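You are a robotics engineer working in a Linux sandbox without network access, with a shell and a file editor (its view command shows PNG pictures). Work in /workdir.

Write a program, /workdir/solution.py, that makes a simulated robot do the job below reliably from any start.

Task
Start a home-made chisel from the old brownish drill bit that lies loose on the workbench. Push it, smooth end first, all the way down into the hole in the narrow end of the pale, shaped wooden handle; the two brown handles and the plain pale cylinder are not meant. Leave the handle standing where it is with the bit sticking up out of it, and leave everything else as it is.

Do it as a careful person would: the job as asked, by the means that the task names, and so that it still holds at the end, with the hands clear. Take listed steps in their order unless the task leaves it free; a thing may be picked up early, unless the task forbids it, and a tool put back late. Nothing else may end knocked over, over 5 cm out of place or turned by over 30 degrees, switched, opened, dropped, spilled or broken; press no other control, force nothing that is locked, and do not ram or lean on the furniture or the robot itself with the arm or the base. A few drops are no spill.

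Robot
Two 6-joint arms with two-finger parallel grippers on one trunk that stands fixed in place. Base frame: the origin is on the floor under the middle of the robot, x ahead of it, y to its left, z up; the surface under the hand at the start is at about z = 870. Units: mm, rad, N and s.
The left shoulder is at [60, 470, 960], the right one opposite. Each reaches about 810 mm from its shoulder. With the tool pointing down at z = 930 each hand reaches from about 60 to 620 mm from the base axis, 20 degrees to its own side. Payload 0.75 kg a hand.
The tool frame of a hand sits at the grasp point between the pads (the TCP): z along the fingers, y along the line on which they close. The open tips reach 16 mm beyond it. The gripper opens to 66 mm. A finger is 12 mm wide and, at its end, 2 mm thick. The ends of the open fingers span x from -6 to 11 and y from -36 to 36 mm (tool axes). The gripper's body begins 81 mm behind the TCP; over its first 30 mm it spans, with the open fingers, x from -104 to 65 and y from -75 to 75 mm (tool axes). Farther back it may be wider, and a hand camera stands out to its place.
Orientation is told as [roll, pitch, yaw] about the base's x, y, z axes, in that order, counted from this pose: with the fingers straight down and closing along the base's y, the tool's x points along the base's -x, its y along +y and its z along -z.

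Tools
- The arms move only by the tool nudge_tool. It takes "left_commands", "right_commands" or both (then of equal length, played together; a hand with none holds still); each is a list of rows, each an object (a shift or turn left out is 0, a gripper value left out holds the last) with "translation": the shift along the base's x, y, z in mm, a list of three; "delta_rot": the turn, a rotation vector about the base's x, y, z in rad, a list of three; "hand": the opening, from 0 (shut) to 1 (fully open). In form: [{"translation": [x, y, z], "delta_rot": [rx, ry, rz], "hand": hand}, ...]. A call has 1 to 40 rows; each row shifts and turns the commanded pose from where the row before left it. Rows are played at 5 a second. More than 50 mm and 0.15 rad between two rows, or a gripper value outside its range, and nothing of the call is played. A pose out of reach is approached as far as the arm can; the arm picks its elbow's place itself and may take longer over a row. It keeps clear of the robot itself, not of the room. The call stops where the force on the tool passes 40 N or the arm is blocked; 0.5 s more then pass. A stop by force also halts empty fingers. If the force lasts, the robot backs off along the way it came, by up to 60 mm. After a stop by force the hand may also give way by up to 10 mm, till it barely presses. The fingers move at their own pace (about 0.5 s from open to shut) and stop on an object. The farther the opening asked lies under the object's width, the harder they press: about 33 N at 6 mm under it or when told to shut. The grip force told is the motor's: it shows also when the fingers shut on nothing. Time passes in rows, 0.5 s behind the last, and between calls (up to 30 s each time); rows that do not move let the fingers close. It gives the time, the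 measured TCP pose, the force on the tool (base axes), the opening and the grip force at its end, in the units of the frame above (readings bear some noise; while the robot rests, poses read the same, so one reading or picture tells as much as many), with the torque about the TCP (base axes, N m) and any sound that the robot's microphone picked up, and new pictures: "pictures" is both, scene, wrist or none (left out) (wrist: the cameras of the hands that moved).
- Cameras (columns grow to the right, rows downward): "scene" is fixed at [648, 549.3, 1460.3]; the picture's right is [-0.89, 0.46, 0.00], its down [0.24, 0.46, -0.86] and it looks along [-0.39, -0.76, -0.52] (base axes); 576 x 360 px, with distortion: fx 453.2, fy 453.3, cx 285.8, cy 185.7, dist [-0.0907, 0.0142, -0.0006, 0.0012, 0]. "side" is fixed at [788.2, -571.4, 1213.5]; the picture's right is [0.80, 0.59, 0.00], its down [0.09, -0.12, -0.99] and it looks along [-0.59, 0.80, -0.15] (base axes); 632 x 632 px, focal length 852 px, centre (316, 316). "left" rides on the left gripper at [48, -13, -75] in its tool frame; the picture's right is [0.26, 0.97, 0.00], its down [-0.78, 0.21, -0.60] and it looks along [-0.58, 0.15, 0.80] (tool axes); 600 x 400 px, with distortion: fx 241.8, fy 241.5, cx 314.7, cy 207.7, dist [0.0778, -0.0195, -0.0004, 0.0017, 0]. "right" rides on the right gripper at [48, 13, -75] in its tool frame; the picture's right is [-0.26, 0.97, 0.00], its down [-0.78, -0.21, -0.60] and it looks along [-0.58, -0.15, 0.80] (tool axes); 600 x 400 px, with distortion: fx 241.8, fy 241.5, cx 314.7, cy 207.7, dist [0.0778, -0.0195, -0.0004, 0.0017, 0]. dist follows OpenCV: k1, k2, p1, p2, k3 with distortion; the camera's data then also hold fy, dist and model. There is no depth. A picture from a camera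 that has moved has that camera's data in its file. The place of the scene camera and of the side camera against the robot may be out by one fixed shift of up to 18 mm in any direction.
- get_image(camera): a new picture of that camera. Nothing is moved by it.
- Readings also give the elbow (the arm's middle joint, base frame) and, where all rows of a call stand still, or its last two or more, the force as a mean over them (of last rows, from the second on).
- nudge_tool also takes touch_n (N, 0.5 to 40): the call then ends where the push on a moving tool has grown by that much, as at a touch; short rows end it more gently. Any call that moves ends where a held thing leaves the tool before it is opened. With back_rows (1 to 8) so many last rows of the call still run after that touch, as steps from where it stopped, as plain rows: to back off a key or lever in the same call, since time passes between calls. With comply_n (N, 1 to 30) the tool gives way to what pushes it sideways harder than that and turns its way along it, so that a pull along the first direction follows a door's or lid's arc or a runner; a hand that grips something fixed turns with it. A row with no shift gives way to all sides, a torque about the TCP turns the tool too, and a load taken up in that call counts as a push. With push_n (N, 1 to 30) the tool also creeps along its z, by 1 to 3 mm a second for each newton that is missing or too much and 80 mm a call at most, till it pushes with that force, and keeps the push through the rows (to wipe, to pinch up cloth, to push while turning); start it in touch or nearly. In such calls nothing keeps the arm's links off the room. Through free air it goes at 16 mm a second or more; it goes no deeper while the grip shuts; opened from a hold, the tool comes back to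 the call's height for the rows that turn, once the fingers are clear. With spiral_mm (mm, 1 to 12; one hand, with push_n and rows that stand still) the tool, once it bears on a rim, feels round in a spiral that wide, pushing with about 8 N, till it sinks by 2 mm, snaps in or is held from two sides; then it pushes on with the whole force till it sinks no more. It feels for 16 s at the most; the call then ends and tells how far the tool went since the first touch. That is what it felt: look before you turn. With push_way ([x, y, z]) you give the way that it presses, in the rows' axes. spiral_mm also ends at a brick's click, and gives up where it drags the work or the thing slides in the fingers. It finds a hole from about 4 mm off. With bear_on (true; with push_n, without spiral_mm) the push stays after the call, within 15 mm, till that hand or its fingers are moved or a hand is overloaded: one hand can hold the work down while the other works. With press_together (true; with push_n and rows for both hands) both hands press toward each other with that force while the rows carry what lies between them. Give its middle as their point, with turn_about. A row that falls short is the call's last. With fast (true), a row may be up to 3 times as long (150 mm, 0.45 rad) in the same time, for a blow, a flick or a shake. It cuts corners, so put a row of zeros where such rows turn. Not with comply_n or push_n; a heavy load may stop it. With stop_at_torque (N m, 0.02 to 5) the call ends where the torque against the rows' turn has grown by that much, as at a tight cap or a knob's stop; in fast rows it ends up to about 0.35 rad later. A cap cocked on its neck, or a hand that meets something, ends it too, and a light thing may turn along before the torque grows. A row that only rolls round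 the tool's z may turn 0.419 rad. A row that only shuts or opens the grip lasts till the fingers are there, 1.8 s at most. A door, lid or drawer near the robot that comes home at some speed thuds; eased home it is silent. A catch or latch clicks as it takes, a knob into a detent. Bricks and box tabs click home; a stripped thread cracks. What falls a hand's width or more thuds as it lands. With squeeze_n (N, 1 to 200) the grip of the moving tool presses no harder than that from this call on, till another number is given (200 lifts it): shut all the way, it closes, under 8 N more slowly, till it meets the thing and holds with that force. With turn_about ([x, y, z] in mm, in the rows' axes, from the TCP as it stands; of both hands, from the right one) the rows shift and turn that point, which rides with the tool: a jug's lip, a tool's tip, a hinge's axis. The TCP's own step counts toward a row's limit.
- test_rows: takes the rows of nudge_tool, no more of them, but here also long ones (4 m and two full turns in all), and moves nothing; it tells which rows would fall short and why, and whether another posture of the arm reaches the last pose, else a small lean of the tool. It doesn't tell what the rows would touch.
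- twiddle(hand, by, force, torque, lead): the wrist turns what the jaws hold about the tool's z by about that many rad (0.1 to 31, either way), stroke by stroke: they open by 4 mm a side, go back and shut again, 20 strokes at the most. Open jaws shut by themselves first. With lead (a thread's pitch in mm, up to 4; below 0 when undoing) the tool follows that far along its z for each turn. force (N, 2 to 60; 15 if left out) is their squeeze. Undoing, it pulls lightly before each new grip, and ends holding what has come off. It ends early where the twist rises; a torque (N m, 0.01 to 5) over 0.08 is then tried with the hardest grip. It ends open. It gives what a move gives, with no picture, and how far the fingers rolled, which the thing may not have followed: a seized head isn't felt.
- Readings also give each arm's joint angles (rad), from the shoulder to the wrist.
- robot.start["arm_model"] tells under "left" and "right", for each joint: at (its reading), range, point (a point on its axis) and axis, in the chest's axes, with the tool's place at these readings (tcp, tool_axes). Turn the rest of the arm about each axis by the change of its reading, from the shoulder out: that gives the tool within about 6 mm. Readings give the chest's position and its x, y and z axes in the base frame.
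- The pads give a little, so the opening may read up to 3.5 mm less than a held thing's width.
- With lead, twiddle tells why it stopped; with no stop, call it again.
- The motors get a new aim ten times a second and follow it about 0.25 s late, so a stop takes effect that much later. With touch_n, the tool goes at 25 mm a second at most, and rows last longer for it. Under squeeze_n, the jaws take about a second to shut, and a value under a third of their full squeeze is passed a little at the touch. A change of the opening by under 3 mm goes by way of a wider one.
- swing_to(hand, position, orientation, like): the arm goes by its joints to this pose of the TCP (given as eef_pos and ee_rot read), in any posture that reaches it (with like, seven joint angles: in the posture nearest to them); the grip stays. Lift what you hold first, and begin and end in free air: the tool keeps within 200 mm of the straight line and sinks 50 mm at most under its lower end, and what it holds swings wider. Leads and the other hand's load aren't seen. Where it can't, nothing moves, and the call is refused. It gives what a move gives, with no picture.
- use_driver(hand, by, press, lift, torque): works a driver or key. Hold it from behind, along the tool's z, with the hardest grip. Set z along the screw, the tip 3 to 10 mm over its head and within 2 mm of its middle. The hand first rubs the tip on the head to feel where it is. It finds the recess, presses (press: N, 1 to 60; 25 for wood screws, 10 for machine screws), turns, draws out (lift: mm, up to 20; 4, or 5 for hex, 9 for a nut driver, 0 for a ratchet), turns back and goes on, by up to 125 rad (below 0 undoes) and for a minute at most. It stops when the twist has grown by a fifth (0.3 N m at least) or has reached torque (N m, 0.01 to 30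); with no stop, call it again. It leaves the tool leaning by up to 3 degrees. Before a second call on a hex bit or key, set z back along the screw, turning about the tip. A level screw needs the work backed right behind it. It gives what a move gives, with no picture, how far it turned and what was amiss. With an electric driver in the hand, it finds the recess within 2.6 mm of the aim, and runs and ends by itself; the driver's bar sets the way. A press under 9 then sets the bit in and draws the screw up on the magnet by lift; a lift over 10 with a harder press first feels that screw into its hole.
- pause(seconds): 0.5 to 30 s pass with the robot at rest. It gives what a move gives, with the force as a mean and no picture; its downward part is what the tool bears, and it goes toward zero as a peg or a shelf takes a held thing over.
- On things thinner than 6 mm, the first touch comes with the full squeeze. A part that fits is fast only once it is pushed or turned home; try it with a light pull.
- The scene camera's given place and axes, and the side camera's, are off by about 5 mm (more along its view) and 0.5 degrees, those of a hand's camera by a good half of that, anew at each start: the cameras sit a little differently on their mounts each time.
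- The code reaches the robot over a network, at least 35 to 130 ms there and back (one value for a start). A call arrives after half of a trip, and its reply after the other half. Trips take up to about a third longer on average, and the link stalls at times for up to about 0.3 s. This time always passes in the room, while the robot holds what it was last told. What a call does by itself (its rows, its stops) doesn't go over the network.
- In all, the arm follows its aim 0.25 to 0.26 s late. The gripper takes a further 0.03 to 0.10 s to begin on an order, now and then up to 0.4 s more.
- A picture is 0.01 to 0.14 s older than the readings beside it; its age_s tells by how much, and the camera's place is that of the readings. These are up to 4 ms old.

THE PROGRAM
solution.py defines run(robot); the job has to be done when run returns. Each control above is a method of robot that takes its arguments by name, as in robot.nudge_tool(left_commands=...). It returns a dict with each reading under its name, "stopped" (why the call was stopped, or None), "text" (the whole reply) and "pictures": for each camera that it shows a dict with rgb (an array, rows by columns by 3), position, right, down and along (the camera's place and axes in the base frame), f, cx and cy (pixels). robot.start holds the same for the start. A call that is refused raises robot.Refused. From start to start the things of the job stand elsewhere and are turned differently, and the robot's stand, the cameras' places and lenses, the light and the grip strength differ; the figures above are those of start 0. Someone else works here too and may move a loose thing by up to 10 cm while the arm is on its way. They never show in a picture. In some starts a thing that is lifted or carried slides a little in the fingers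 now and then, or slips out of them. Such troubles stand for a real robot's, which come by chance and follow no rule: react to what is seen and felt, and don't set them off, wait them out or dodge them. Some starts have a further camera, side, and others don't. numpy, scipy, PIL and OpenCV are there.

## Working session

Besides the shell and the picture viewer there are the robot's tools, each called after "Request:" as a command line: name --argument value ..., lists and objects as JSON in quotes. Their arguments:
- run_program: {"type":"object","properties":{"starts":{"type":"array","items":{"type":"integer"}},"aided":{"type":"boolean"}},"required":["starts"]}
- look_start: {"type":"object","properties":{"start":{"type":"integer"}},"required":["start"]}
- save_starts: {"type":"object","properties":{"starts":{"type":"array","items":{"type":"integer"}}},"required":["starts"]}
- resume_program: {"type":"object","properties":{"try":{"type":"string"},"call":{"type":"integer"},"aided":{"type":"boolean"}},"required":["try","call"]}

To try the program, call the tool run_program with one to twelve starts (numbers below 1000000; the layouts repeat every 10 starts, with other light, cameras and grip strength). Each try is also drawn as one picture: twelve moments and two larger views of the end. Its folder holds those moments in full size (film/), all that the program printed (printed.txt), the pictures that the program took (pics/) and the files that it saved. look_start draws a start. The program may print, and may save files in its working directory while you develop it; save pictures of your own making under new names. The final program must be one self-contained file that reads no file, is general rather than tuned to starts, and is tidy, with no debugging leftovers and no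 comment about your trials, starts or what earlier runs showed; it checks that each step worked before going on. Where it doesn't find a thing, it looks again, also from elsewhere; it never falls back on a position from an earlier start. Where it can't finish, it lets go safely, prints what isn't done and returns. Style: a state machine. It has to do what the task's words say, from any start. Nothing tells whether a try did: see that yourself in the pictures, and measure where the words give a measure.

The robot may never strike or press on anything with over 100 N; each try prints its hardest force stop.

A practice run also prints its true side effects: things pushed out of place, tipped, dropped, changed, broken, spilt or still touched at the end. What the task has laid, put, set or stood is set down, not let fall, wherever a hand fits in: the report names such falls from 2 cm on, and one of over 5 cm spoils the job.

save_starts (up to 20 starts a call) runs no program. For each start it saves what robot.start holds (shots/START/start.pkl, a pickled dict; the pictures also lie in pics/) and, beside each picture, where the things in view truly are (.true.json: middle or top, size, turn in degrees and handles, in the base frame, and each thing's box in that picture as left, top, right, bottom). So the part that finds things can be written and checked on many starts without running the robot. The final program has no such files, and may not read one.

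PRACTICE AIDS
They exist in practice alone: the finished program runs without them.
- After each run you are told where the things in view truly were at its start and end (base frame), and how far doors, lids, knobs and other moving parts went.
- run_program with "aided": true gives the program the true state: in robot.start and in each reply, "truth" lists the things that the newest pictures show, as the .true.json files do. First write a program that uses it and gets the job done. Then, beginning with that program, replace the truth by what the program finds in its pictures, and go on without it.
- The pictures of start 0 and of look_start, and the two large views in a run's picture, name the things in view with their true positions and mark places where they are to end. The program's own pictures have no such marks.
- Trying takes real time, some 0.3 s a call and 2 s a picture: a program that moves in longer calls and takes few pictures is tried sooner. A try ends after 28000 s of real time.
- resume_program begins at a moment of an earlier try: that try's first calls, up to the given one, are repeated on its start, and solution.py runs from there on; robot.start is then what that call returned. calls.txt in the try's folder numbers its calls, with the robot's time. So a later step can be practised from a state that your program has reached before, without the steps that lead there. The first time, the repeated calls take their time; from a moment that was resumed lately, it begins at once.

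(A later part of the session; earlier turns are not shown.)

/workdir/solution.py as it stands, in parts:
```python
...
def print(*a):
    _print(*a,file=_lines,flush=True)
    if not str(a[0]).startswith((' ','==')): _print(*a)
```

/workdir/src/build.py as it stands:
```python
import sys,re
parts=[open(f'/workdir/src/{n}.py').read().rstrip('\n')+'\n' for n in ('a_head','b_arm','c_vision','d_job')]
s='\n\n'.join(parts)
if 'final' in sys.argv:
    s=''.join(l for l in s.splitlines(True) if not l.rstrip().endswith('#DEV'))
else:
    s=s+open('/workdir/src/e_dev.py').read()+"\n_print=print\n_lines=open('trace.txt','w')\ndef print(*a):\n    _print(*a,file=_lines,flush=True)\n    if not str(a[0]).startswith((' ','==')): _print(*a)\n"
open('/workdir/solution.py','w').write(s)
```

```bash
cd /workdir; cat src/d_job.py src/e_dev.py build.py
```

```text
# ------------------------------------------------------------------- the job

PARK = np.array([300.0, 400.0, 1150.0])
LOOKOUTS = [                                 # place and forward lean of the left hand; the right one mirrors it
    ((400, 20, 1130), 0.7), ((340, 110, 1130), 0.25), ((380, 200, 1140), 0.6), ((330, -20, 1100), 0.0)]
NEAR_MISSES = [(0, 0), (0, 0), (0.7, 0), (-0.7, 0), (0, 0.7), (0, -0.7)]


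class Lost(Exception):
    """The handle is not where it was."""


@dataclass
class Sight:
    """What one picture shows of the bench."""
    bit: Bit
    handle: Handle
    posts: np.ndarray

    @classmethod
    def of(cls, view):
        return cls(find_bit(view, WORK_CENTRE, 330), *find_handles(view, WORK_CENTRE, 300))


class Job:
    """The state machine: each state is a method that returns the next one.

    `mouth` is where the holding arm's readings have the mouth of the hole.
    """

    def __init__(self, robot):
        self.robot = robot
        self.arms = [Arm(robot, side) for side in ("left", "right")]
        self.holder, self.watcher = self.arms
        self.pictures = robot.start["pictures"]
        self.fixed_cameras = [name for name in self.pictures if name not in ("left", "right")]
        self.bit = self.mouth = self.grasp = self.azimuth = self.stations = self.view = None
        self.posts = np.zeros((0, 2))
        self.misses = 0
        self.undone = "the bit has not been picked up"

    def run(self):
        state, visits = self.begin, Counter()
        while state:
            visits[state.__name__] += 1
            print(f'== {state.__name__} t={max(arm.t for arm in self.arms)} cpu={time.process_time():.0f}', self.robot.truth())  #DEV
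            if visits[state.__name__] > (14 if state in (self.align, self.enter) else 6):
                self.give_up()
                return
            try:
                state = state()
            except (Dropped, Stopped, Lost, self.robot.Refused) as trouble:
                print(f"{state.__name__}: {type(trouble).__name__} {trouble}")
                state = self.withdraw

    # ---- helpers

    def look(self, camera):
        return View(self.robot.get_image(camera=camera)["pictures"][camera])

    def park(self, arm):
        place = PARK * [1, arm.outward, 1]
        if norm(arm.p - place) > 40:
            arm.travel(place, TOOL_DOWN)

    def overviews(self):
        """Batches of views of the bench, from new places as long as more are asked for."""
        if self.pictures:
            pictures, self.pictures = self.pictures, None
            yield [View(picture) for picture in pictures.values()]
        else:
            yield [self.look(camera) for camera in self.fixed_cameras]
        free = [arm for arm in self.arms if not arm.holding]
        for lookouts, arm in itertools.product((LOOKOUTS[:2], LOOKOUTS[2:]), free):
            for other in self.arms:
                if other is not arm:
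                    self.park(other)
            for place, lean in lookouts:
                arm.travel(np.array(place) * [1.0, arm.outward, 1], rot_y(-lean) @ TOOL_DOWN, hand=1.0)
                yield [self.look(arm.side)]

    def take_stock(self, sights, bit):
        """Notes where the handles stand, if it can be as seen from the bit; True if the pale one showed."""
        mouths, posts = [], []
        for sight in sorted(sights, key=lambda sight: sight.bit is None):
            shift = bit.middle - sight.bit.middle if bit and sight.bit else np.zeros(3)
            shift = shift[:2] * (norm(shift) < 60)
            posts += list(sight.posts + shift)
            if sight.handle:
                mouths.append(np.append(sight.handle.top[:2] + shift, HANDLE_TOP))
        kept = []
        for post in posts + list(self.posts):
            if all(norm(post - other) > 40 for other in kept):
                kept.append(post)
        self.posts = np.reshape(kept, (-1, 2))
        self.bit = bit or self.bit
        self.mouth = mouths[0] if mouths else self.mouth
        print('   stock', bit and (bit.middle, round(math.degrees(bit.angle))), 'mouths', mouths, 'posts', self.posts.round().tolist())  #DEV
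        return bool(mouths)

    def choose_grasp(self):
        cost, self.grasp = plan_grasp(self.arms, self.bit, self.mouth, self.posts, self.grasp)
        self.holder = self.grasp.arm
        self.watcher, = (arm for arm in self.arms if arm is not self.holder)
        print(f'   grasp {cost:.1f}', self.holder.side, round(math.degrees(self.grasp.dip)), self.grasp.sway, self.grasp.skew, self.grasp.offset)  #DEV
        return cost < 100

    def over_bit(self, distance, hand=None):
        self.holder.travel(*self.holder.stand_off(*self.grasp.pose(self.bit), distance), hand)

    def hold(self, height, aside=(0, 0)):
        return self.grasp.hold(self.mouth + [*aside, 0], self.azimuth, height)

    def tip_offset(self):
        """From the mouth to the smooth end, by the readings."""
        return self.holder.p + self.holder.axes @ self.grasp.tip() - self.mouth

    def see(self, station):
        """The view from the station that the watcher is at, in the handle's frame."""
        view = self.look(self.watcher.side)
        known = station.handle
        handle = fit_handle(view, known.top, known.axis, 6) if known else fit_handle(view, self.mouth, UP, 30)
        print('    see', handle.top, np.degrees(handle.axis[:2]), handle.info)  #DEV
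        self.robot.note('see', view.picture, handle.top, handle.axis)  #DEV
        if not (handle.shaped and (known or handle.pale and handle.bored)):
            raise Lost()
        station.handle = handle
        return view.from_handle(handle)

    def measure(self, slack):
        """Sees from both stations how the bit stands to the hole; False if the bit doesn't show."""
        views = [self.see(self.stations[0])]
        self.stations.reverse()
        self.watcher.travel(*self.stations[0].pose(self.mouth))
        views.append(self.see(self.stations[0]))
        expected, direction = self.tip_offset(), self.holder.axes @ self.grasp.along
        self.robot.note('measure', expected, direction, slack)  #DEV
        seen = find_shank(views, expected, direction, slack)
        if seen is None or norm(seen[0] - expected) > 0.7 * slack:
            seen = find_shank(views, expected, direction, 35)
        if seen is None:
            return False
        self.grasp.along = self.holder.axes.T @ seen[1]
        self.mouth = self.mouth + self.tip_offset() - seen[0]
        print('    mouth', self.mouth, 'along', self.grasp.along.round(3).tolist(), self.robot.truth())  #DEV
        return True

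    def sink_to(self, height, tolerance, aside=(0, 0), tries=8):
        """Brings the smooth end onto the hole's line and down to this height, never up."""
        for _ in range(tries):
            offset = self.tip_offset()
            if norm(offset[:2] - aside) < tolerance and offset[2] < height + 1.5:
                break
            floor = max(height, height + 0.4 * (offset[2] - height) - 2)
            self.holder.correct(*self.hold(min(floor, offset[2]), aside))
            print(f'     sink {height}', self.tip_offset(), 'lag', (1000 * (self.holder.q - self.holder.aim)).round())  #DEV

    # ---- states

    def begin(self):
        for arm in self.arms:
            arm.sync()
        return self.survey

    def survey(self):
        """Finds the pale handle and, unless it is in the hand, the bit."""
        sights = []
        for views in self.overviews():
            sights += [Sight.of(view) for view in views]
            bits = [] if self.holder.holding else [sight.bit for sight in sights if sight.bit]
            if (bits or self.holder.holding) and any(sight.handle for sight in sights):
                self.take_stock(sights, max(bits, key=lambda bit: bit.clarity, default=None))
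                if self.holder.holding:
                    return self.carry
                if self.choose_grasp():
                    return self.approach
                self.undone = "no hand can take the bit where it lies"
                return self.give_up
        self.undone = f"the {'bit' if any(sight.handle for sight in sights) else 'pale handle'} was not found"
        return self.give_up

    def approach(self):
        """Goes over the bit and sees whether the planned grasp still suits what is there."""
        self.park(self.watcher)
        self.over_bit(170, hand=1.0)
        sights = [Sight.of(self.look(camera)) for camera in (self.holder.side, "scene")]
        if sights[0].bit is None:
            return self.withdraw
        planned, expected = self.grasp, self.bit
        self.take_stock(sights, sights[0].bit)
        if not self.choose_grasp():
            return self.withdraw
        return self.descend if self.grasp == planned and same_place(self.bit, expected, 45) else self.approach

    def descend(self):
        """Comes down on the bit, looking again on the way."""
        for distance in (75, 30):
            self.over_bit(distance)
            expected = self.bit
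            seen = find_bit(self.look(self.holder.side), expected.middle, 90)
            print('   seen', seen and (seen.middle, round(math.degrees(seen.angle)), seen.length, round(seen.clarity, 1)))  #DEV
            if seen is None or not same_place(seen, expected, 20):
                return self.approach
            self.bit = seen
        return self.pick

    def pick(self):
        """Feels for the bench beside the bit, closes on the bit and lifts it."""
        p, axes = self.grasp.pose(self.bit)
        self.holder.correct(p - 16 * axes[:, 2], axes, hand=0.38)
        self.holder.press(p, axes, axes[:, 2], reach=20)
        self.holder.ease()
        self.holder.grip(0.0)
        print('   gripped', self.holder.opening, self.holder.p - p, self.robot.truth())  #DEV
        if not BIT_RADIUS < self.holder.opening < 3 * BIT_RADIUS:
            self.holder.grip(0.5)
            self.over_bit(60)
            return self.approach
        self.holder.holding = True
        self.undone = "the bit is not in the handle"
        self.over_bit(60)
        self.over_bit(190)
        return self.carry

    def carry(self):
        """Turns the bit upright, short of the handle."""
        _, self.azimuth = plan_hold(self.grasp, self.mouth, self.posts)
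        p, axes = self.hold(HOVER + 25)
        self.holder.travel(p - 120 * heading(self.azimuth), axes)
        return self.spot

    def spot(self):
        """Brings the watching hand to the handle and makes sure that it is the pale, bored one."""
        _, far = plan_stations(self.watcher, self.grasp, self.azimuth, self.mouth, self.posts)
        self.watcher.travel(*far.pose(self.mouth, back=70), hand=1.0)
        sight = Sight(None, *find_handles(self.look(self.watcher.side), self.mouth, 150))
        expected = self.mouth
        if not self.take_stock([sight], None):
            return self.withdraw
        if norm(self.mouth - expected) > 50:
            self.park(self.watcher)
            return self.carry
        self.stations = plan_stations(self.watcher, self.grasp, self.azimuth, self.mouth, self.posts)
        self.watcher.travel(*self.stations[0].pose(self.mouth))
        return self.hover

    def hover(self):
        """Holds the bit well above the hole and finds it in the watcher's pictures."""
        self.holder.travel(*self.hold(HOVER))
        if not self.measure(35):
            return self.withdraw
        self.holder.travel(*self.hold(28))
        return self.align

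    def align(self):
        """Lowers the bit to just over the hole, measuring anew at each halt."""
        for height, slack in ((16, 8), (6, 5), (6, 5), (6, 5)):
            self.sink_to(height, 1.0)
            if not self.measure(slack):
                return self.withdraw
            offset = self.tip_offset()
            lean = angle_between(self.holder.axes @ self.grasp.along, UP)
            if norm(offset[:2]) < 2 and offset[2] < 10 and lean < 0.035:
                break
        return self.enter

    def enter(self):
        """Lets the smooth end down into the mouth; lifts it again if it lands on the rim."""
        aside = NEAR_MISSES[self.misses % len(NEAR_MISSES)]
        self.sink_to(2.5, 0.45, aside)
        if not self.holder.press(*self.hold(0, aside), -UP, reach=9):
            return self.seat
        self.misses += 1
        self.holder.travel(*self.hold(20))
        return self.align

    def seat(self):
        """Pushes the bit down until the bottom of the hole holds it up."""
        self.see(self.stations[0])
        held_up = self.holder.press(*self.hold(0), -UP, reach=HOLE_DEPTH + 8)
        depth = -self.tip_offset()[2]
        print('   depth', depth, held_up, self.robot.truth())  #DEV
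        if depth < HOLE_DEPTH - 5:
            self.misses += 1
            self.holder.travel(*self.hold(20))
            return self.align
        return self.release

    def release(self):
        """Lets go and draws the hand back along its fingers."""
        self.holder.ease()
        self.holder.holding = False
        self.holder.grip(0.5)
        p, axes = self.holder.p, self.holder.axes
        self.holder.travel(p - 70 * heading(self.azimuth) + 20 * UP, axes)
        return self.check

    def check(self):
        """Sees that the handle stands where it stood, with the bit in it."""
        if not bit_stands_in(self.see(self.stations[0])):
            return self.withdraw
        self.undone = None
        self.clear_hands()
        print("Done: the bit is seated in the pale handle.")
        return None

    def withdraw(self):
        """Takes the hands out of the way, to look at the whole bench again."""
        self.clear_hands()
        for arm in self.arms:
            self.park(arm)
        return self.survey

    def clear_hands(self):
        for arm in (self.watcher, self.holder):
            if arm.p[2] < PARK[2] - 30:
                back = 70 * arm.axes[:, 2]
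                arm.travel(arm.p - back + max(30, PARK[2] - 40 - arm.p[2] + back[2]) * UP, arm.axes)

    def give_up(self):
        print(f"Not done: {self.undone}.")


def same_place(bit, other, tolerance):
    return norm(bit.middle - other.middle) < tolerance and math.cos(bit.angle - other.angle) > 0.96


def run(robot):
    robot = Rec(robot)  #DEV
    try: Job(robot).run()  #DEV
    finally: robot.save()  #DEV
    return  #DEV
    Job(robot).run()


class Rec:
    def __init__(s, robot):
        s._r = robot; s.start = robot.start; s.Refused = robot.Refused; s.log = []; s.known = {}; s.keep(robot.start)
    def keep(s, r):
        for t in r.get('truth', []): s.known[t['name']] = t
    def __getattr__(s, n):
        f = getattr(s._r, n)
        def g(**k):
            r = f(**k); s.keep(r)
            s.log.append((n, {a: b for a, b in k.items() if not a.endswith('commands')}, {a: b for a, b in r.items() if a not in ('text', 'arm_model')})); return r
        return g
    def note(s, *a): s.log.append(a)
    def truth(s):
        return ' '.join(f"[{n[:3]} {' '.join(str(round(v)) for v in t['centre'])} y{t.get('yaw', 0):.0f} t{t.get('tilt', 0)}]" for n, t in s.known.items() if n in ('old drill bit', 'ash chisel handle'))
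    def save(s): pickle.dump(s.log, open('log.pkl', 'wb'))cat: build.py: No such file or directory
```

```bash
cd /workdir/src; cat build.py t_plan.py t_survey.py t_meas.py tools.py; ls /workdir/runs /workdir/runs/013 /workdir/dev; cat /workdir/summ.py
```

```text
import sys,re
parts=[open(f'/workdir/src/{n}.py').read().rstrip('\n')+'\n' for n in ('a_head','b_arm','c_vision','d_job')]
s='\n\n'.join(parts)
if 'final' in sys.argv:
    s=''.join(l for l in s.splitlines(True) if not l.rstrip().endswith('#DEV'))
else:
    s=s+open('/workdir/src/e_dev.py').read()+"\n_print=print\n_lines=open('trace.txt','w')\ndef print(*a):\n    _print(*a,file=_lines,flush=True)\n    if not str(a[0]).startswith((' ','==')): _print(*a)\n"
open('/workdir/solution.py','w').write(s)
exec(open('a_head.py').read()); exec(open('b_arm.py').read())
from types import SimpleNamespace as NS
d=pickle.load(open('../shots/0/start.pkl','rb'))
robot=NS(start=d)
L,R=Arm(robot,'left'),Arm(robot,'right')
def path(arm,a,b):
    arm.p,arm.q=a[0],arm.joints(*a); out=[]
    arm.play=lambda aims,hand=None: out.extend(aims)
    import io,contextlib
    with contextlib.redirect_stdout(io.StringIO()): arm.travel(*b)
    return [arm.pose(q+arm.SAG) for q in out]
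def pts(pose,H=OPEN_HAND): return pose[0]+H@pose[1].T
lay=[(371,70,-27,555,-50),(465,138,65,555,-50),(312,-44,-21,505,-50),(359,91,118,555,0),(501,-57,102,605,-50),(360,6,24,605,-50),(351,157,179,555,-50),(471,142,141,555,0)]
def plan(x,y,a,hx,hy,move=(0,0),views=True):
    posts=np.array([[hx+move[0],hy+move[1]],[hx+5,hy+80],[hx+5,hy-80],[hx+115,hy]],float); mouth=np.r_[posts[0],1010.]
    bit=NS(middle=np.array([x,y,874.]),angle=math.radians(a))
    c,g=plan_grasp((L,R),bit,mouth,posts); hc,az=plan_hold(g,mouth,posts); o=R if g.arm is L else L
    v=plan_stations(o,g,az,mouth,posts)
    p,ax=g.pose(bit)
    H=np.concatenate([pts(g.hold(mouth,az,h),SHUT_HAND) for h in (45,0)])
    P=path(o,v[0].pose(mouth),v[1].pose(mouth))
    park=(np.array([300,400.*o.outward,1150]),TOOL_DOWN)
    spot=upright_station(-o.outward*math.radians(50),0,70).pose(mouth)
    P2=path(o,park,spot)+path(o,spot,v[0].pose(mouth))
    rp,ra=g.hold(mouth,az,70); ready=(rp-120*heading(az),ra)
    P3=path(g.arm,g.arm.stand_off(p,ax,190),ready)
    HB=np.vstack([SHUT_HAND,g.bit_in_hand()[0]])
    ex=f'gap {min(cdist(pts(k),H).min() for k in P):.0f} low {min(pts(k)[:,2].min() for k in P):.0f} in-low {min(pts(k)[:,2].min() for k in P2):.0f} in-gap {min(cdist(pts(k),pts(ready,SHUT_HAND)).min() for k in P2):.0f} spotq {np.degrees(o.joints(*spot)).round()} carry-low {min(pts(k,HB)[:,2].min() for k in P3):.0f} crowd {max(crowding(pts(k,HB),posts) for k in P3):.1f} readyq {np.degrees(g.arm.joints(*ready)).round()}'
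    return c,f'{x},{y},{a} h {mouth[:2]}: {g.arm.side} cost {c:.1f} dip {math.degrees(g.dip):.0f} sway {g.sway} skew {g.skew} off {g.offset} hold {hc:.1f} az {math.degrees(az):.0f} vq {[np.degrees(o.joints(*w.pose(mouth))).round().astype(int).tolist() for w in v]}\n      {ex}'
if __name__=='__main__':
    for l in lay: print(plan(*l)[1])
    for mv in ((-100,0),(-70,70),(-70,-70),(50,40)):
        print(plan(*lay[5],mv)[1])
exec(open('a_head.py').read()); exec(open('b_arm.py').read()); exec(open('c_vision.py').read()); exec(open('d_job.py').read())
import glob,json
DEBUG=False
for s in range(20):
    d=pickle.load(open(f'../shots/{s}/start.pkl','rb'))
    th={t['name']:t for f in glob.glob(f'../shots/{s}/pics/*.true.json') for t in json.load(open(f))['things']}
    a=np.array(th['ash chisel handle']['centre'][:2]); b=th['old drill bit']; t0=time.time(); o=[]
    for k,p in d['pictures'].items():
        S=Sight.of(View(p))
        o.append(k[:2]+':'+(f" b{(S.bit.middle-b['centre'])[:2].round().astype(int)}{(math.degrees(S.bit.angle)-b['yaw']+180)%360-180:.0f}c{S.bit.clarity:.0f}" if S.bit else '')+(f" h{(S.handle.top[:2]-a).round().astype(int)}" if S.handle else '')+f' p{len(S.posts)}')
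    print(s,' | '.join(o),f'{time.time()-t0:.1f}s')
exec(open('/workdir/src/tools.py').read())
run=sys.argv[1]; which=list(map(int,sys.argv[2:])); ims=[]; raw=[]
for k,(sees,(tip,axis,slack)) in enumerate(measures(run)):
    if k not in which: continue
    V=[];F=[]
    for _,pic,top,ax in sees:
        v=View(pic); h=fit_handle(v,top,ax,4); F.append(v.fit); V.append(v.from_handle(h)); raw.append(pic['rgb'][...,::-1])
    find_shank(V,tip,axis,slack)
    ims+=[upright(v,draw(v,[f,v.fit],4)) for v,f in zip(V,F)]
cv2.imwrite('/workdir/view/a.png',hcat(ims)); cv2.imwrite('/workdir/view/b.png',vcat([hcat(raw[i:i+2]) for i in range(0,min(4,len(raw)),2)]))
import os; os.chdir('/workdir/src')
for f in ('a_head','b_arm','c_vision','d_job'): exec(open(f+'.py').read())
import glob,sys
def load(run): return pickle.load(open(glob.glob(f'/workdir/runs/{run}*/log.pkl')[0],'rb'))
def draw(view,fits,z=4,box=None,pad=15):
    im=cv2.resize(view.picture['rgb'][...,::-1],None,fx=z,fy=z,interpolation=cv2.INTER_CUBIC)
    for uv,n,off,good in fits:
        for p,m,o,g in zip(uv,n,off,good):
            if not np.isfinite(p).all(): continue
            a=(p+.5)*z-.5; e=(p+o*m+.5)*z-.5
            cv2.circle(im,tuple(np.round(a*16).astype(int)),16,(255,0,0),-1,cv2.LINE_AA,4)
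            if g>0.3: cv2.circle(im,tuple(np.round(e*16).astype(int)),16,(0,0,255),-1,cv2.LINE_AA,4)
    if box is None:
        uv=np.concatenate([f[0] for f in fits]); box=(np.maximum(np.nanmin(uv,0)-pad,0),np.nanmax(uv,0)+pad)
    lo,hi=np.array(box)*z
    return im[int(lo[1]):int(hi[1]),int(lo[0]):int(hi[0])]
def hcat(ims):
    h=max(i.shape[0] for i in ims); return np.hstack([np.pad(i,((0,h-i.shape[0]),(0,4),(0,0))) for i in ims])
def vcat(ims):
    w=max(i.shape[1] for i in ims); return np.vstack([np.pad(i,((0,4),(0,w-i.shape[1]),(0,0))) for i in ims])
def measures(run):
    sees=[]
    for e in load(run):
        if e[0]=='see': sees.append(e)
        if e[0]=='measure': yield sees[-2:],e[1:]
def upright(view,im):
    d=view.project(np.array([0,0,10.]))-view.project(np.zeros(3))
    if abs(d[0])>abs(d[1]): im=np.rot90(im,1 if d[0]>0 else -1)
    return im
/workdir/dev:
a3.py
a3b.py
a5.py
a6.py
am0.py
arm.py
bitfind.py
e1.py
e2.py
e3.py
e4.py
e5.py
e6.py
e7.py
e8.py
e9.py
fh.py
fit.py
handlefind.py
kin.py
rec.py
t1.py
tb.py
tf.py
th.py
th2.py
tm.py

/workdir/runs:
002_start0
003_start0
004_start0
005_start0
006_start0
007_start0
008_start0
009_start0
010_start0
011_start0
011_start1
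011_start2
011_start3
011_start4
011_start5
011_start6
011_start7
012_start0
013_start0
import json,pickle,glob,sys
for s in range(20):
    d=pickle.load(open(f'shots/{s}/start.pkl','rb'))
    th={}
    for f in glob.glob(f'shots/{s}/pics/*.true.json'):
        for t in json.load(open(f))['things']: th[t['name']]=t
    print('==',s,list(d['pictures']),d['left_eef_pos'],d['right_eef_pos'],d['chest position'],d['arm_model']['left']['point'][0])
    print('   scene',d['pictures']['scene']['position'],d['pictures']['scene']['along'],d['pictures']['scene']['f'], 'side', d['pictures'].get('side',{}).get('position'))
    for n,t in th.items():
        if 'jig' in n or 'shield' in n: continue
        print('   ',n,t.get('centre',t.get('top')),t.get('size'),t.get('yaw'),t.get('foot_top_z'))ls: cannot access '/workdir/runs/013': No such file or directory
```

```bash
cd /workdir; ls runs/013/*; grep -v "^    bar\|^    handle" runs/013/trace.txt | cut -c1-220 | head -90
```

```text
ls: cannot access 'runs/013/*': No such file or directory
grep: runs/013/trace.txt: No such file or directory
```

```bash
cd /workdir; ls runs/013*/ runs/013*/pics | head -80; grep -v "^    bar\|^    handle" runs/013*/trace.txt | cut -c1-220 | head -70
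```

```text
runs/013_start0/:
calls.txt
film
film.png
log.pkl
pics
printed.txt
solution.py
trace.txt

runs/013_start0/pics:
000_left.json
000_left.png
000_right.json
000_right.png
000_scene.json
000_scene.png
000_side.json
000_side.png
006_right.json
006_right.png
007_scene.json
007_scene.png
009_right.json
009_right.png
012_right.json
012_right.png
034_left.json
034_left.png
038_left.json
038_left.png
041_left.json
041_left.png
045_left.json
045_left.png
048_left.json
048_left.png
051_left.json
051_left.png
054_left.json
054_left.png
062_scene.json
062_scene.png
063_side.json
063_side.png
066_left.json
066_left.png
072_left.json
072_left.png
075_left.json
075_left.png
078_left.json
078_left.png
082_left.json
082_left.png
085_left.json
085_left.png
090_left.json
090_left.png
093_left.json
093_left.png
094_left.json
094_left.png
096_left.json
096_left.png
101_left.json
101_left.png
103_left.json
103_left.png
118_left.json
118_left.png
121_left.json
121_left.png
124_left.json
124_left.png
126_left.json
126_left.png
130_left.json
130_left.png
132_left.json
== begin t=0.0 cpu=1 [old 371 70 874 y-27 t0] [ash 555 -50 940 y-90 t0]
== survey t=1.7 cpu=1 [old 371 70 874 y-27 t0] [ash 555 -50 940 y-90 t0]
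   stock (array([357.9,  59.7, 874. ]), 335) mouths [array([ 573.7,  -58.5, 1010. ])] posts [[549.0, 11.0], [549.0, -151.0], [660.0, -94.0], [549.0, -76.0], [724.0, -73.0], [527.0, 80.0], [533.0, -37.0], [240.0, -181.0],
   grasp 3.8 right 8 0.22 0 20
== approach t=1.7 cpu=9 [old 371 70 874 y-27 t0] [ash 555 -50 940 y-90 t0]
   left t=13.0 travel [ 300.  400. 1150.] err [-5.   0.8  4.4] q [-17.  -8.  81.   0. 107. -16.] lag [-7. 21.  2.  3.  2. -6.] F [12.6 -5.1 12.2]
   right t=16.0 travel [ 295.1   32.9 1047.9] err [ 1.6 -1.6  3.6] q [68. 41. 39. -9. 83. 94.] lag [-5.  4. 14.  5.  5. -9.] F [ -7.2 -19.4  -7.4]
   stock (array([382.3,  58.2, 874. ]), 334) mouths [] posts [[579.0, 20.0], [588.0, -148.0], [630.0, -172.0], [639.0, 17.0], [579.0, -64.0], [705.0, -61.0], [672.0, -196.0], [627.0, -79.0], [527.0, 80.0], [533.0, -37.0]
   grasp 2.8 right 8 0.22 0 20
== descend t=16.0 cpu=13 [old 371 70 874 y-27 t0] [ash 555 -50 940 y-90 t0]
   right t=21.9 travel [344.3  54.1 958.7] err [-0.5  0.3  1.6] q [64. 54. 33. -8. 79. 92.] lag [ 3.  4. 21. -6. -3.  5.] F [-12.6 -24.3  -5. ]
   seen (array([379.6,  60.7, 874. ]), 333, np.float64(115.5), np.float32(13.0))
   right t=23.8 travel [352.1  63.8 915.5] err [-0.5 -0.3  2.3] q [64. 59. 32. -8. 75. 93.] lag [ 0.  4. 18.  6.  3. -3.] F [-14.  -28.3  -3.8]
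   seen (array([378.6,  61.8, 874. ]), 333, np.float64(117.0), np.float32(12.3))
== pick t=23.8 cpu=13 [old 371 70 874 y-27 t0] [ash 555 -50 940 y-90 t0]
     press -12.8 [1.3 1.5 0.5] F [-15.8 -31.9  -4.1] lag [ 1.  9.  9. -2.  4. -1.]
     press -11.6 [0.4 2.4 0.4] F [ 3.4 10.1  5.7] lag [ 2. 12. -3.  1.  6. -1.]
     press -5.0 [-1.4 -0.5 -0.4] F [ 5.8 14.6  5.5] lag [ 1. 13.  6.  4. -3. -2.]
     press -4.5 [-0.8 -1.1 -0.3] F [-12.  -23.5  -1.4] lag [ 3.  2. 19.  2. -3. -1.]
     press -0.6 [ 0.  -0.5 -0.1] F [ -9.9 -19.1  -0.3] lag [ 3.  6. 14.  1.  2. -0.]
     press 0.4 [1.  0.3 0.3] F [ -8.9 -16.5   0.7] lag [ 2.  4. 11.  0.  5.  1.]
     press 0.7 [1.1 0.5 0.3] F [-13.2 -23.8   4.1] lag [ 1. -1. 11.  0.  5.  2.]
     press 0.8 [1.3 0.7 0.4] F [-16.6 -33.1   3.4] lag [ 1. -4.  7.  0.  7.  3.]
   gripped 6.5 [ 1.4  0.7 -0.7] [old 370 68 874 y-27 t2] [ash 555 -50 940 y-90 t0]
   right t=37.0 travel [344.3  60.8 944.4] err [-0.5 -2.5 -6. ] q [65. 57. 31. -8. 79. 93.] lag [-3. 46. 14.  2. -8. -1.] F [11.6 23.2 -0.4]
   right t=39.5 travel [ 309.3   31.3 1066.3] err [-0.5 -0.2  2.4] q [67. 44. 32. -9. 88. 94.] lag [ 1. 43. 12. -0. -3.  5.] F [14.1 31.1 11.8]
== carry t=39.5 cpu=13 [old 321 29 1058 y-27 t12] [ash 555 -50 940 y-90 t0]
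   right t=53.6 travel [ 447.   -98.5 1158.8] err [-1.4 -1.   2.6] q [ 58.  14.  89. -93.  40. -79.] lag [ 5. 40. -5. 17.  8.  2.] F [ 8.6 16.3  0.8]
== spot t=53.6 cpu=14 [old 460 -99 1145 y156 t87] [ash 555 -50 940 y-90 t0]
   stations ['az -63 [  0 -15 115] cost 0.0 sight -46', 'az -68 [-35  22 102] cost 0.9 sight -83']
   left t=60.5 travel [ 544.8   68.9 1140.3] err [-1.8  1.4  2.4] q [ -29.   35.   52.  -51.   46. -122.] lag [ 4. -0. 25. -1.  2. 10.] F [-17.2  11.   -6.1]
   stock None mouths [array([ 554.8,  -56.1, 1010. ])] posts [[667.0, -50.0], [556.0, -53.0], [562.0, 28.0], [559.0, -152.0], [630.0, -172.0], [639.0, 17.0], [672.0, -196.0], [627.0, -79.0], [527.0, 80.0], [240.0, -181.0
   stations ['az -58 [  0 -15 115] cost 0.0 sight -41', 'az -70 [-35  22 102] cost 0.8 sight -86']
   left t=65.0 travel [ 499.2   31.1 1062.6] err [-0.7  0.6 -1.7] q [-41.  32.  66. -28.  31. -55.] lag [ 2. 12. -1. -1.  8.  4.] F [ 6.4 -3.9  6.9]
== hover t=65.0 cpu=15 [old 459 -101 1145 y157 t87] [ash 555 -50 940 y-90 t0]
   right t=67.1 travel [ 542.5  -60.  1133.8] err [-0.5 -0.1 -0.1] q [ 50.  32.  68. -91.  32. -83.] lag [  4.  10.   8.  23.   9. -15.] F [-14.5 -13.9  -4.1]
    see [ 550.2  -57.5 1007.5] [-0.2 -1.6] outline 0.96 rim 1.00 hole 0.53 tint 0.15 bright -0.30
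   left t=73.4 travel [ 549.    24.1 1085.1] err [-1.9  0.1  2.9] q [ -33.   43.   50.  -54.   42. -117.] lag [-4.  3. 15. 16. -1. -8.] F [-20.4  11.5  -5.3]
    see [ 552.8  -56.1 1005.7] [-0.3 -0.4] outline 0.88 rim 1.00 hole 0.42 tint 0.14 bright -0.44
    shank 1.20 prior [-1.4  0.2 44.8] rough [ -2.4 -10.8  50.8] fit [-2.56, -9.93, 51.08] tilt [ 3.3 -1. ] ['1.00/0.87', '0.56/0.98']
    mouth [ 552.5  -45.  1003.8] along [0.995, 0.026, -0.1] [old 557 -60 1118 y156 t87] [ash 555 -50 940 y-90 t0]
   right t=76.0 travel [ 540.1  -48.8 1110.1] err [-0.8 -0.4  0.4] q [  51.   35.   71. -103.   35.  -71.] lag [-2.  6.  3. -4. -5. 11.] F [1. 0. 3.]
== align t=76.0 cpu=16 [old 554 -51 1095 y131 t90] [ash 555 -50 940 y-90 t0]
     sink 16 [ 0.5  0.8 19. ] lag [-2.  9. -5.  8. -8.  1.]
     sink 16 [-0.3 -0.7 14.5] lag [-2. 10. -5. 17. -5. -6.]
    see [ 553.   -57.2 1004.4] [-0.5 -0.3] outline 0.88 rim 1.00 hole 0.41 tint 0.14 bright -0.43
   left t=81.9 travel [ 496.9   42.2 1056.4] err [-0.1  1.5 -1.4] q [-40.  31.  69. -31.  29. -52.] lag [ 4. 45. -2. -1.  9. -3.] F [ 18.8 -14.2   2.9]
    see [ 549.7  -57.5 1008.1] [-0.2 -1.5] outline 0.99 rim 1.00 hole 0.53 tint 0.14 bright -0.31
    shank 1.44 prior [-0.3 -0.7 14.5] rough [ 2.7 -5.2  9. ] fit [3.68, -5.75, 8.32] tilt [ 1.8 -1.1] ['0.44/0.63', '1.00/0.98']
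    shank 1.45 prior [-0.3 -0.7 14.5] rough [ 1.7 -4.7  9.5] fit [3.31, -5.39, 8.5] tilt [ 2.8 -2.6] ['0.44/0.58', '1.00/0.95']
    mouth [ 545.5  -36.5 1010. ] along [0.994, 0.085, -0.072] [old 555 -51 1079 y175 t89] [ash 555 -50 940 y-90 t0]
     sink 6 [-0.2 -0.2  7.8] lag [-3.  6. -4. 18. -8. -3.]
     sink 6 [-0.5  0.2  5.6] lag [ -3.   5.  -0.  13. -10.   1.]
    see [ 549.9  -57.8 1008. ] [-0.1 -1.6] outline 0.96 rim 1.00 hole 0.50 tint 0.14 bright -0.31
   left t=90.8 travel [ 539.7   43.7 1085.1] err [-1.3 -0.6  3.5] q [ -32.   39.   56.  -57.   42. -112.] lag [-4.  7.  8. 15.  2. -5.] F [-21.1  10.5  -4.8]
    see [ 553.1  -59.3 1002. ] [-0.2 -1.8] outline 0.86 rim 0.79 hole 0.47 tint 0.13 bright -0.43
    shank 1.40 prior [-0.5  0.2  5.6] rough [-1.   1.2  0.6] fit [-0.12, 0.01, -0.98] tilt [ 2.5 -0.7] ['1.00/0.71', '1.00/0.48']
    shank 1.40 prior [-0.5  0.2  5.6] rough [-0.5  0.2 -0.4] fit [0.02, -0.22, -1.13] tilt [ 2.3 -0.3] ['1.00/0.71', '1.00/0.47']
== withdraw t=90.8 cpu=19 [old 548 -42 1076 y-59 t91] [ash 555 -50 940 y-90 t0]
   left t=93.7 travel [ 516.9  102.7 1148.4] err [-0.8  0.6 -1.4] q [ -27.   28.   62.  -54.   50. -115.] lag [ -3.  45.  -6.  11.   2. -10.] F [ 21.3 -10.9   5.1]
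   right t=95.8 travel [ 465.9  -61.1 1128.5] err [ 0.7 -1.2 -0.4] q [  58.   24.   84. -104.   42.  -72.] lag [-3. 46. -7.  8. -3. -2.] F [11.8 15.7  0.1]
   left t=102.5 travel [ 300.  400. 1150.] err [-3.3  1.9  5.4] q [-16.  -8.  80.   0. 107. -16.] lag [-1. 28. -7. -4. -2.  0.] F [11.9 -5.7  9. ]
   right t=112.2 travel [ 300. -400. 1150.] err [-4.5  0.2  5.8] q [ 16.  -8.  80.   0. 107.  16.] lag [ 4. 22.  7. -2. -6. -1.] F [ 5.9  2.7 -0.5]
== survey t=112.2 cpu=20 [old 308 -397 1141 y1 t5] [ash 555 -50 940 y-90 t0]
   left t=120.0 travel [ 400.   20. 1130.] err [0.8 0.8 3.3] q [-65.  45.  23.  36.  91. -57.] lag [ 4. 14. -6. -9. 14. 11.] F [-11.1  23.4 -11.5]
   stock None mouths [array([ 565.2,  -54.4, 1010. ])] posts [[549.0, 11.0], [549.0, -148.0], [660.0, -94.0], [549.0, -76.0], [549.0, 53.0], [531.0, 98.0], [600.0, -151.0], [693.0, -52.0], [639.0, 17.0], [672.0, -196.0],
== carry t=120.0 cpu=24 [old 307 -397 1141 y0 t5] [ash 555 -50 940 y-90 t0]
   right t=130.9 travel [ 440.2  -99.8 1157.9] err [ 0.3 -2.5  3.1] q [  57.   13.   93. -105.   39.  -73.] lag [-3.  1. 18.  0. -2. 13.] F [-10.1 -11.5  -4.4]
== spot t=130.9 cpu=24 [old 456 -103 1145 y-38 t92] [ash 555 -50 940 y-90 t0]
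   stations ['az -58 [  0 -15 115] cost 0.0 sight -41', 'az -70 [-35  22 102] cost 0.1 sight -86']
```

View /workdir/start0/pics/000_scene.png

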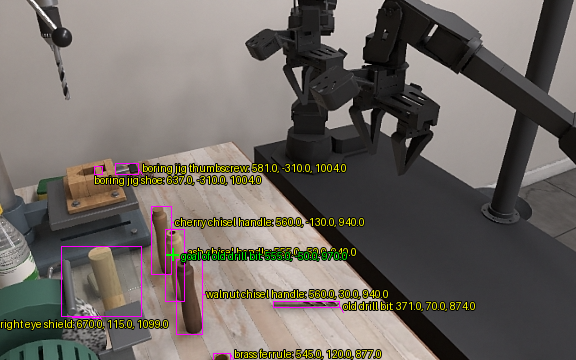

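```bash
cd /workdir/src; python3 t_meas.py 013 0 1 | cut -c1-200; python3 -c "
import cv2;print(cv2.imread('/workdir/view/a.png').shape,cv2.imread('/workdir/view/b.png').shape)"
```

```text
    shank 1.21 prior [-1.4  0.2 44.8] rough [ -2.4 -10.8  50.8] fit [-2.54, -9.94, 51.04] tilt [ 3.3 -1.1] ['1.00/0.87', '0.56/0.98']
    shank 1.44 prior [-0.3 -0.7 14.5] rough [ 2.7 -5.2  9. ] fit [3.69, -5.76, 8.34] tilt [ 1.9 -1.1] ['0.44/0.65', '1.00/0.97']
(1355, 1787, 3) (808, 1208, 3)
```

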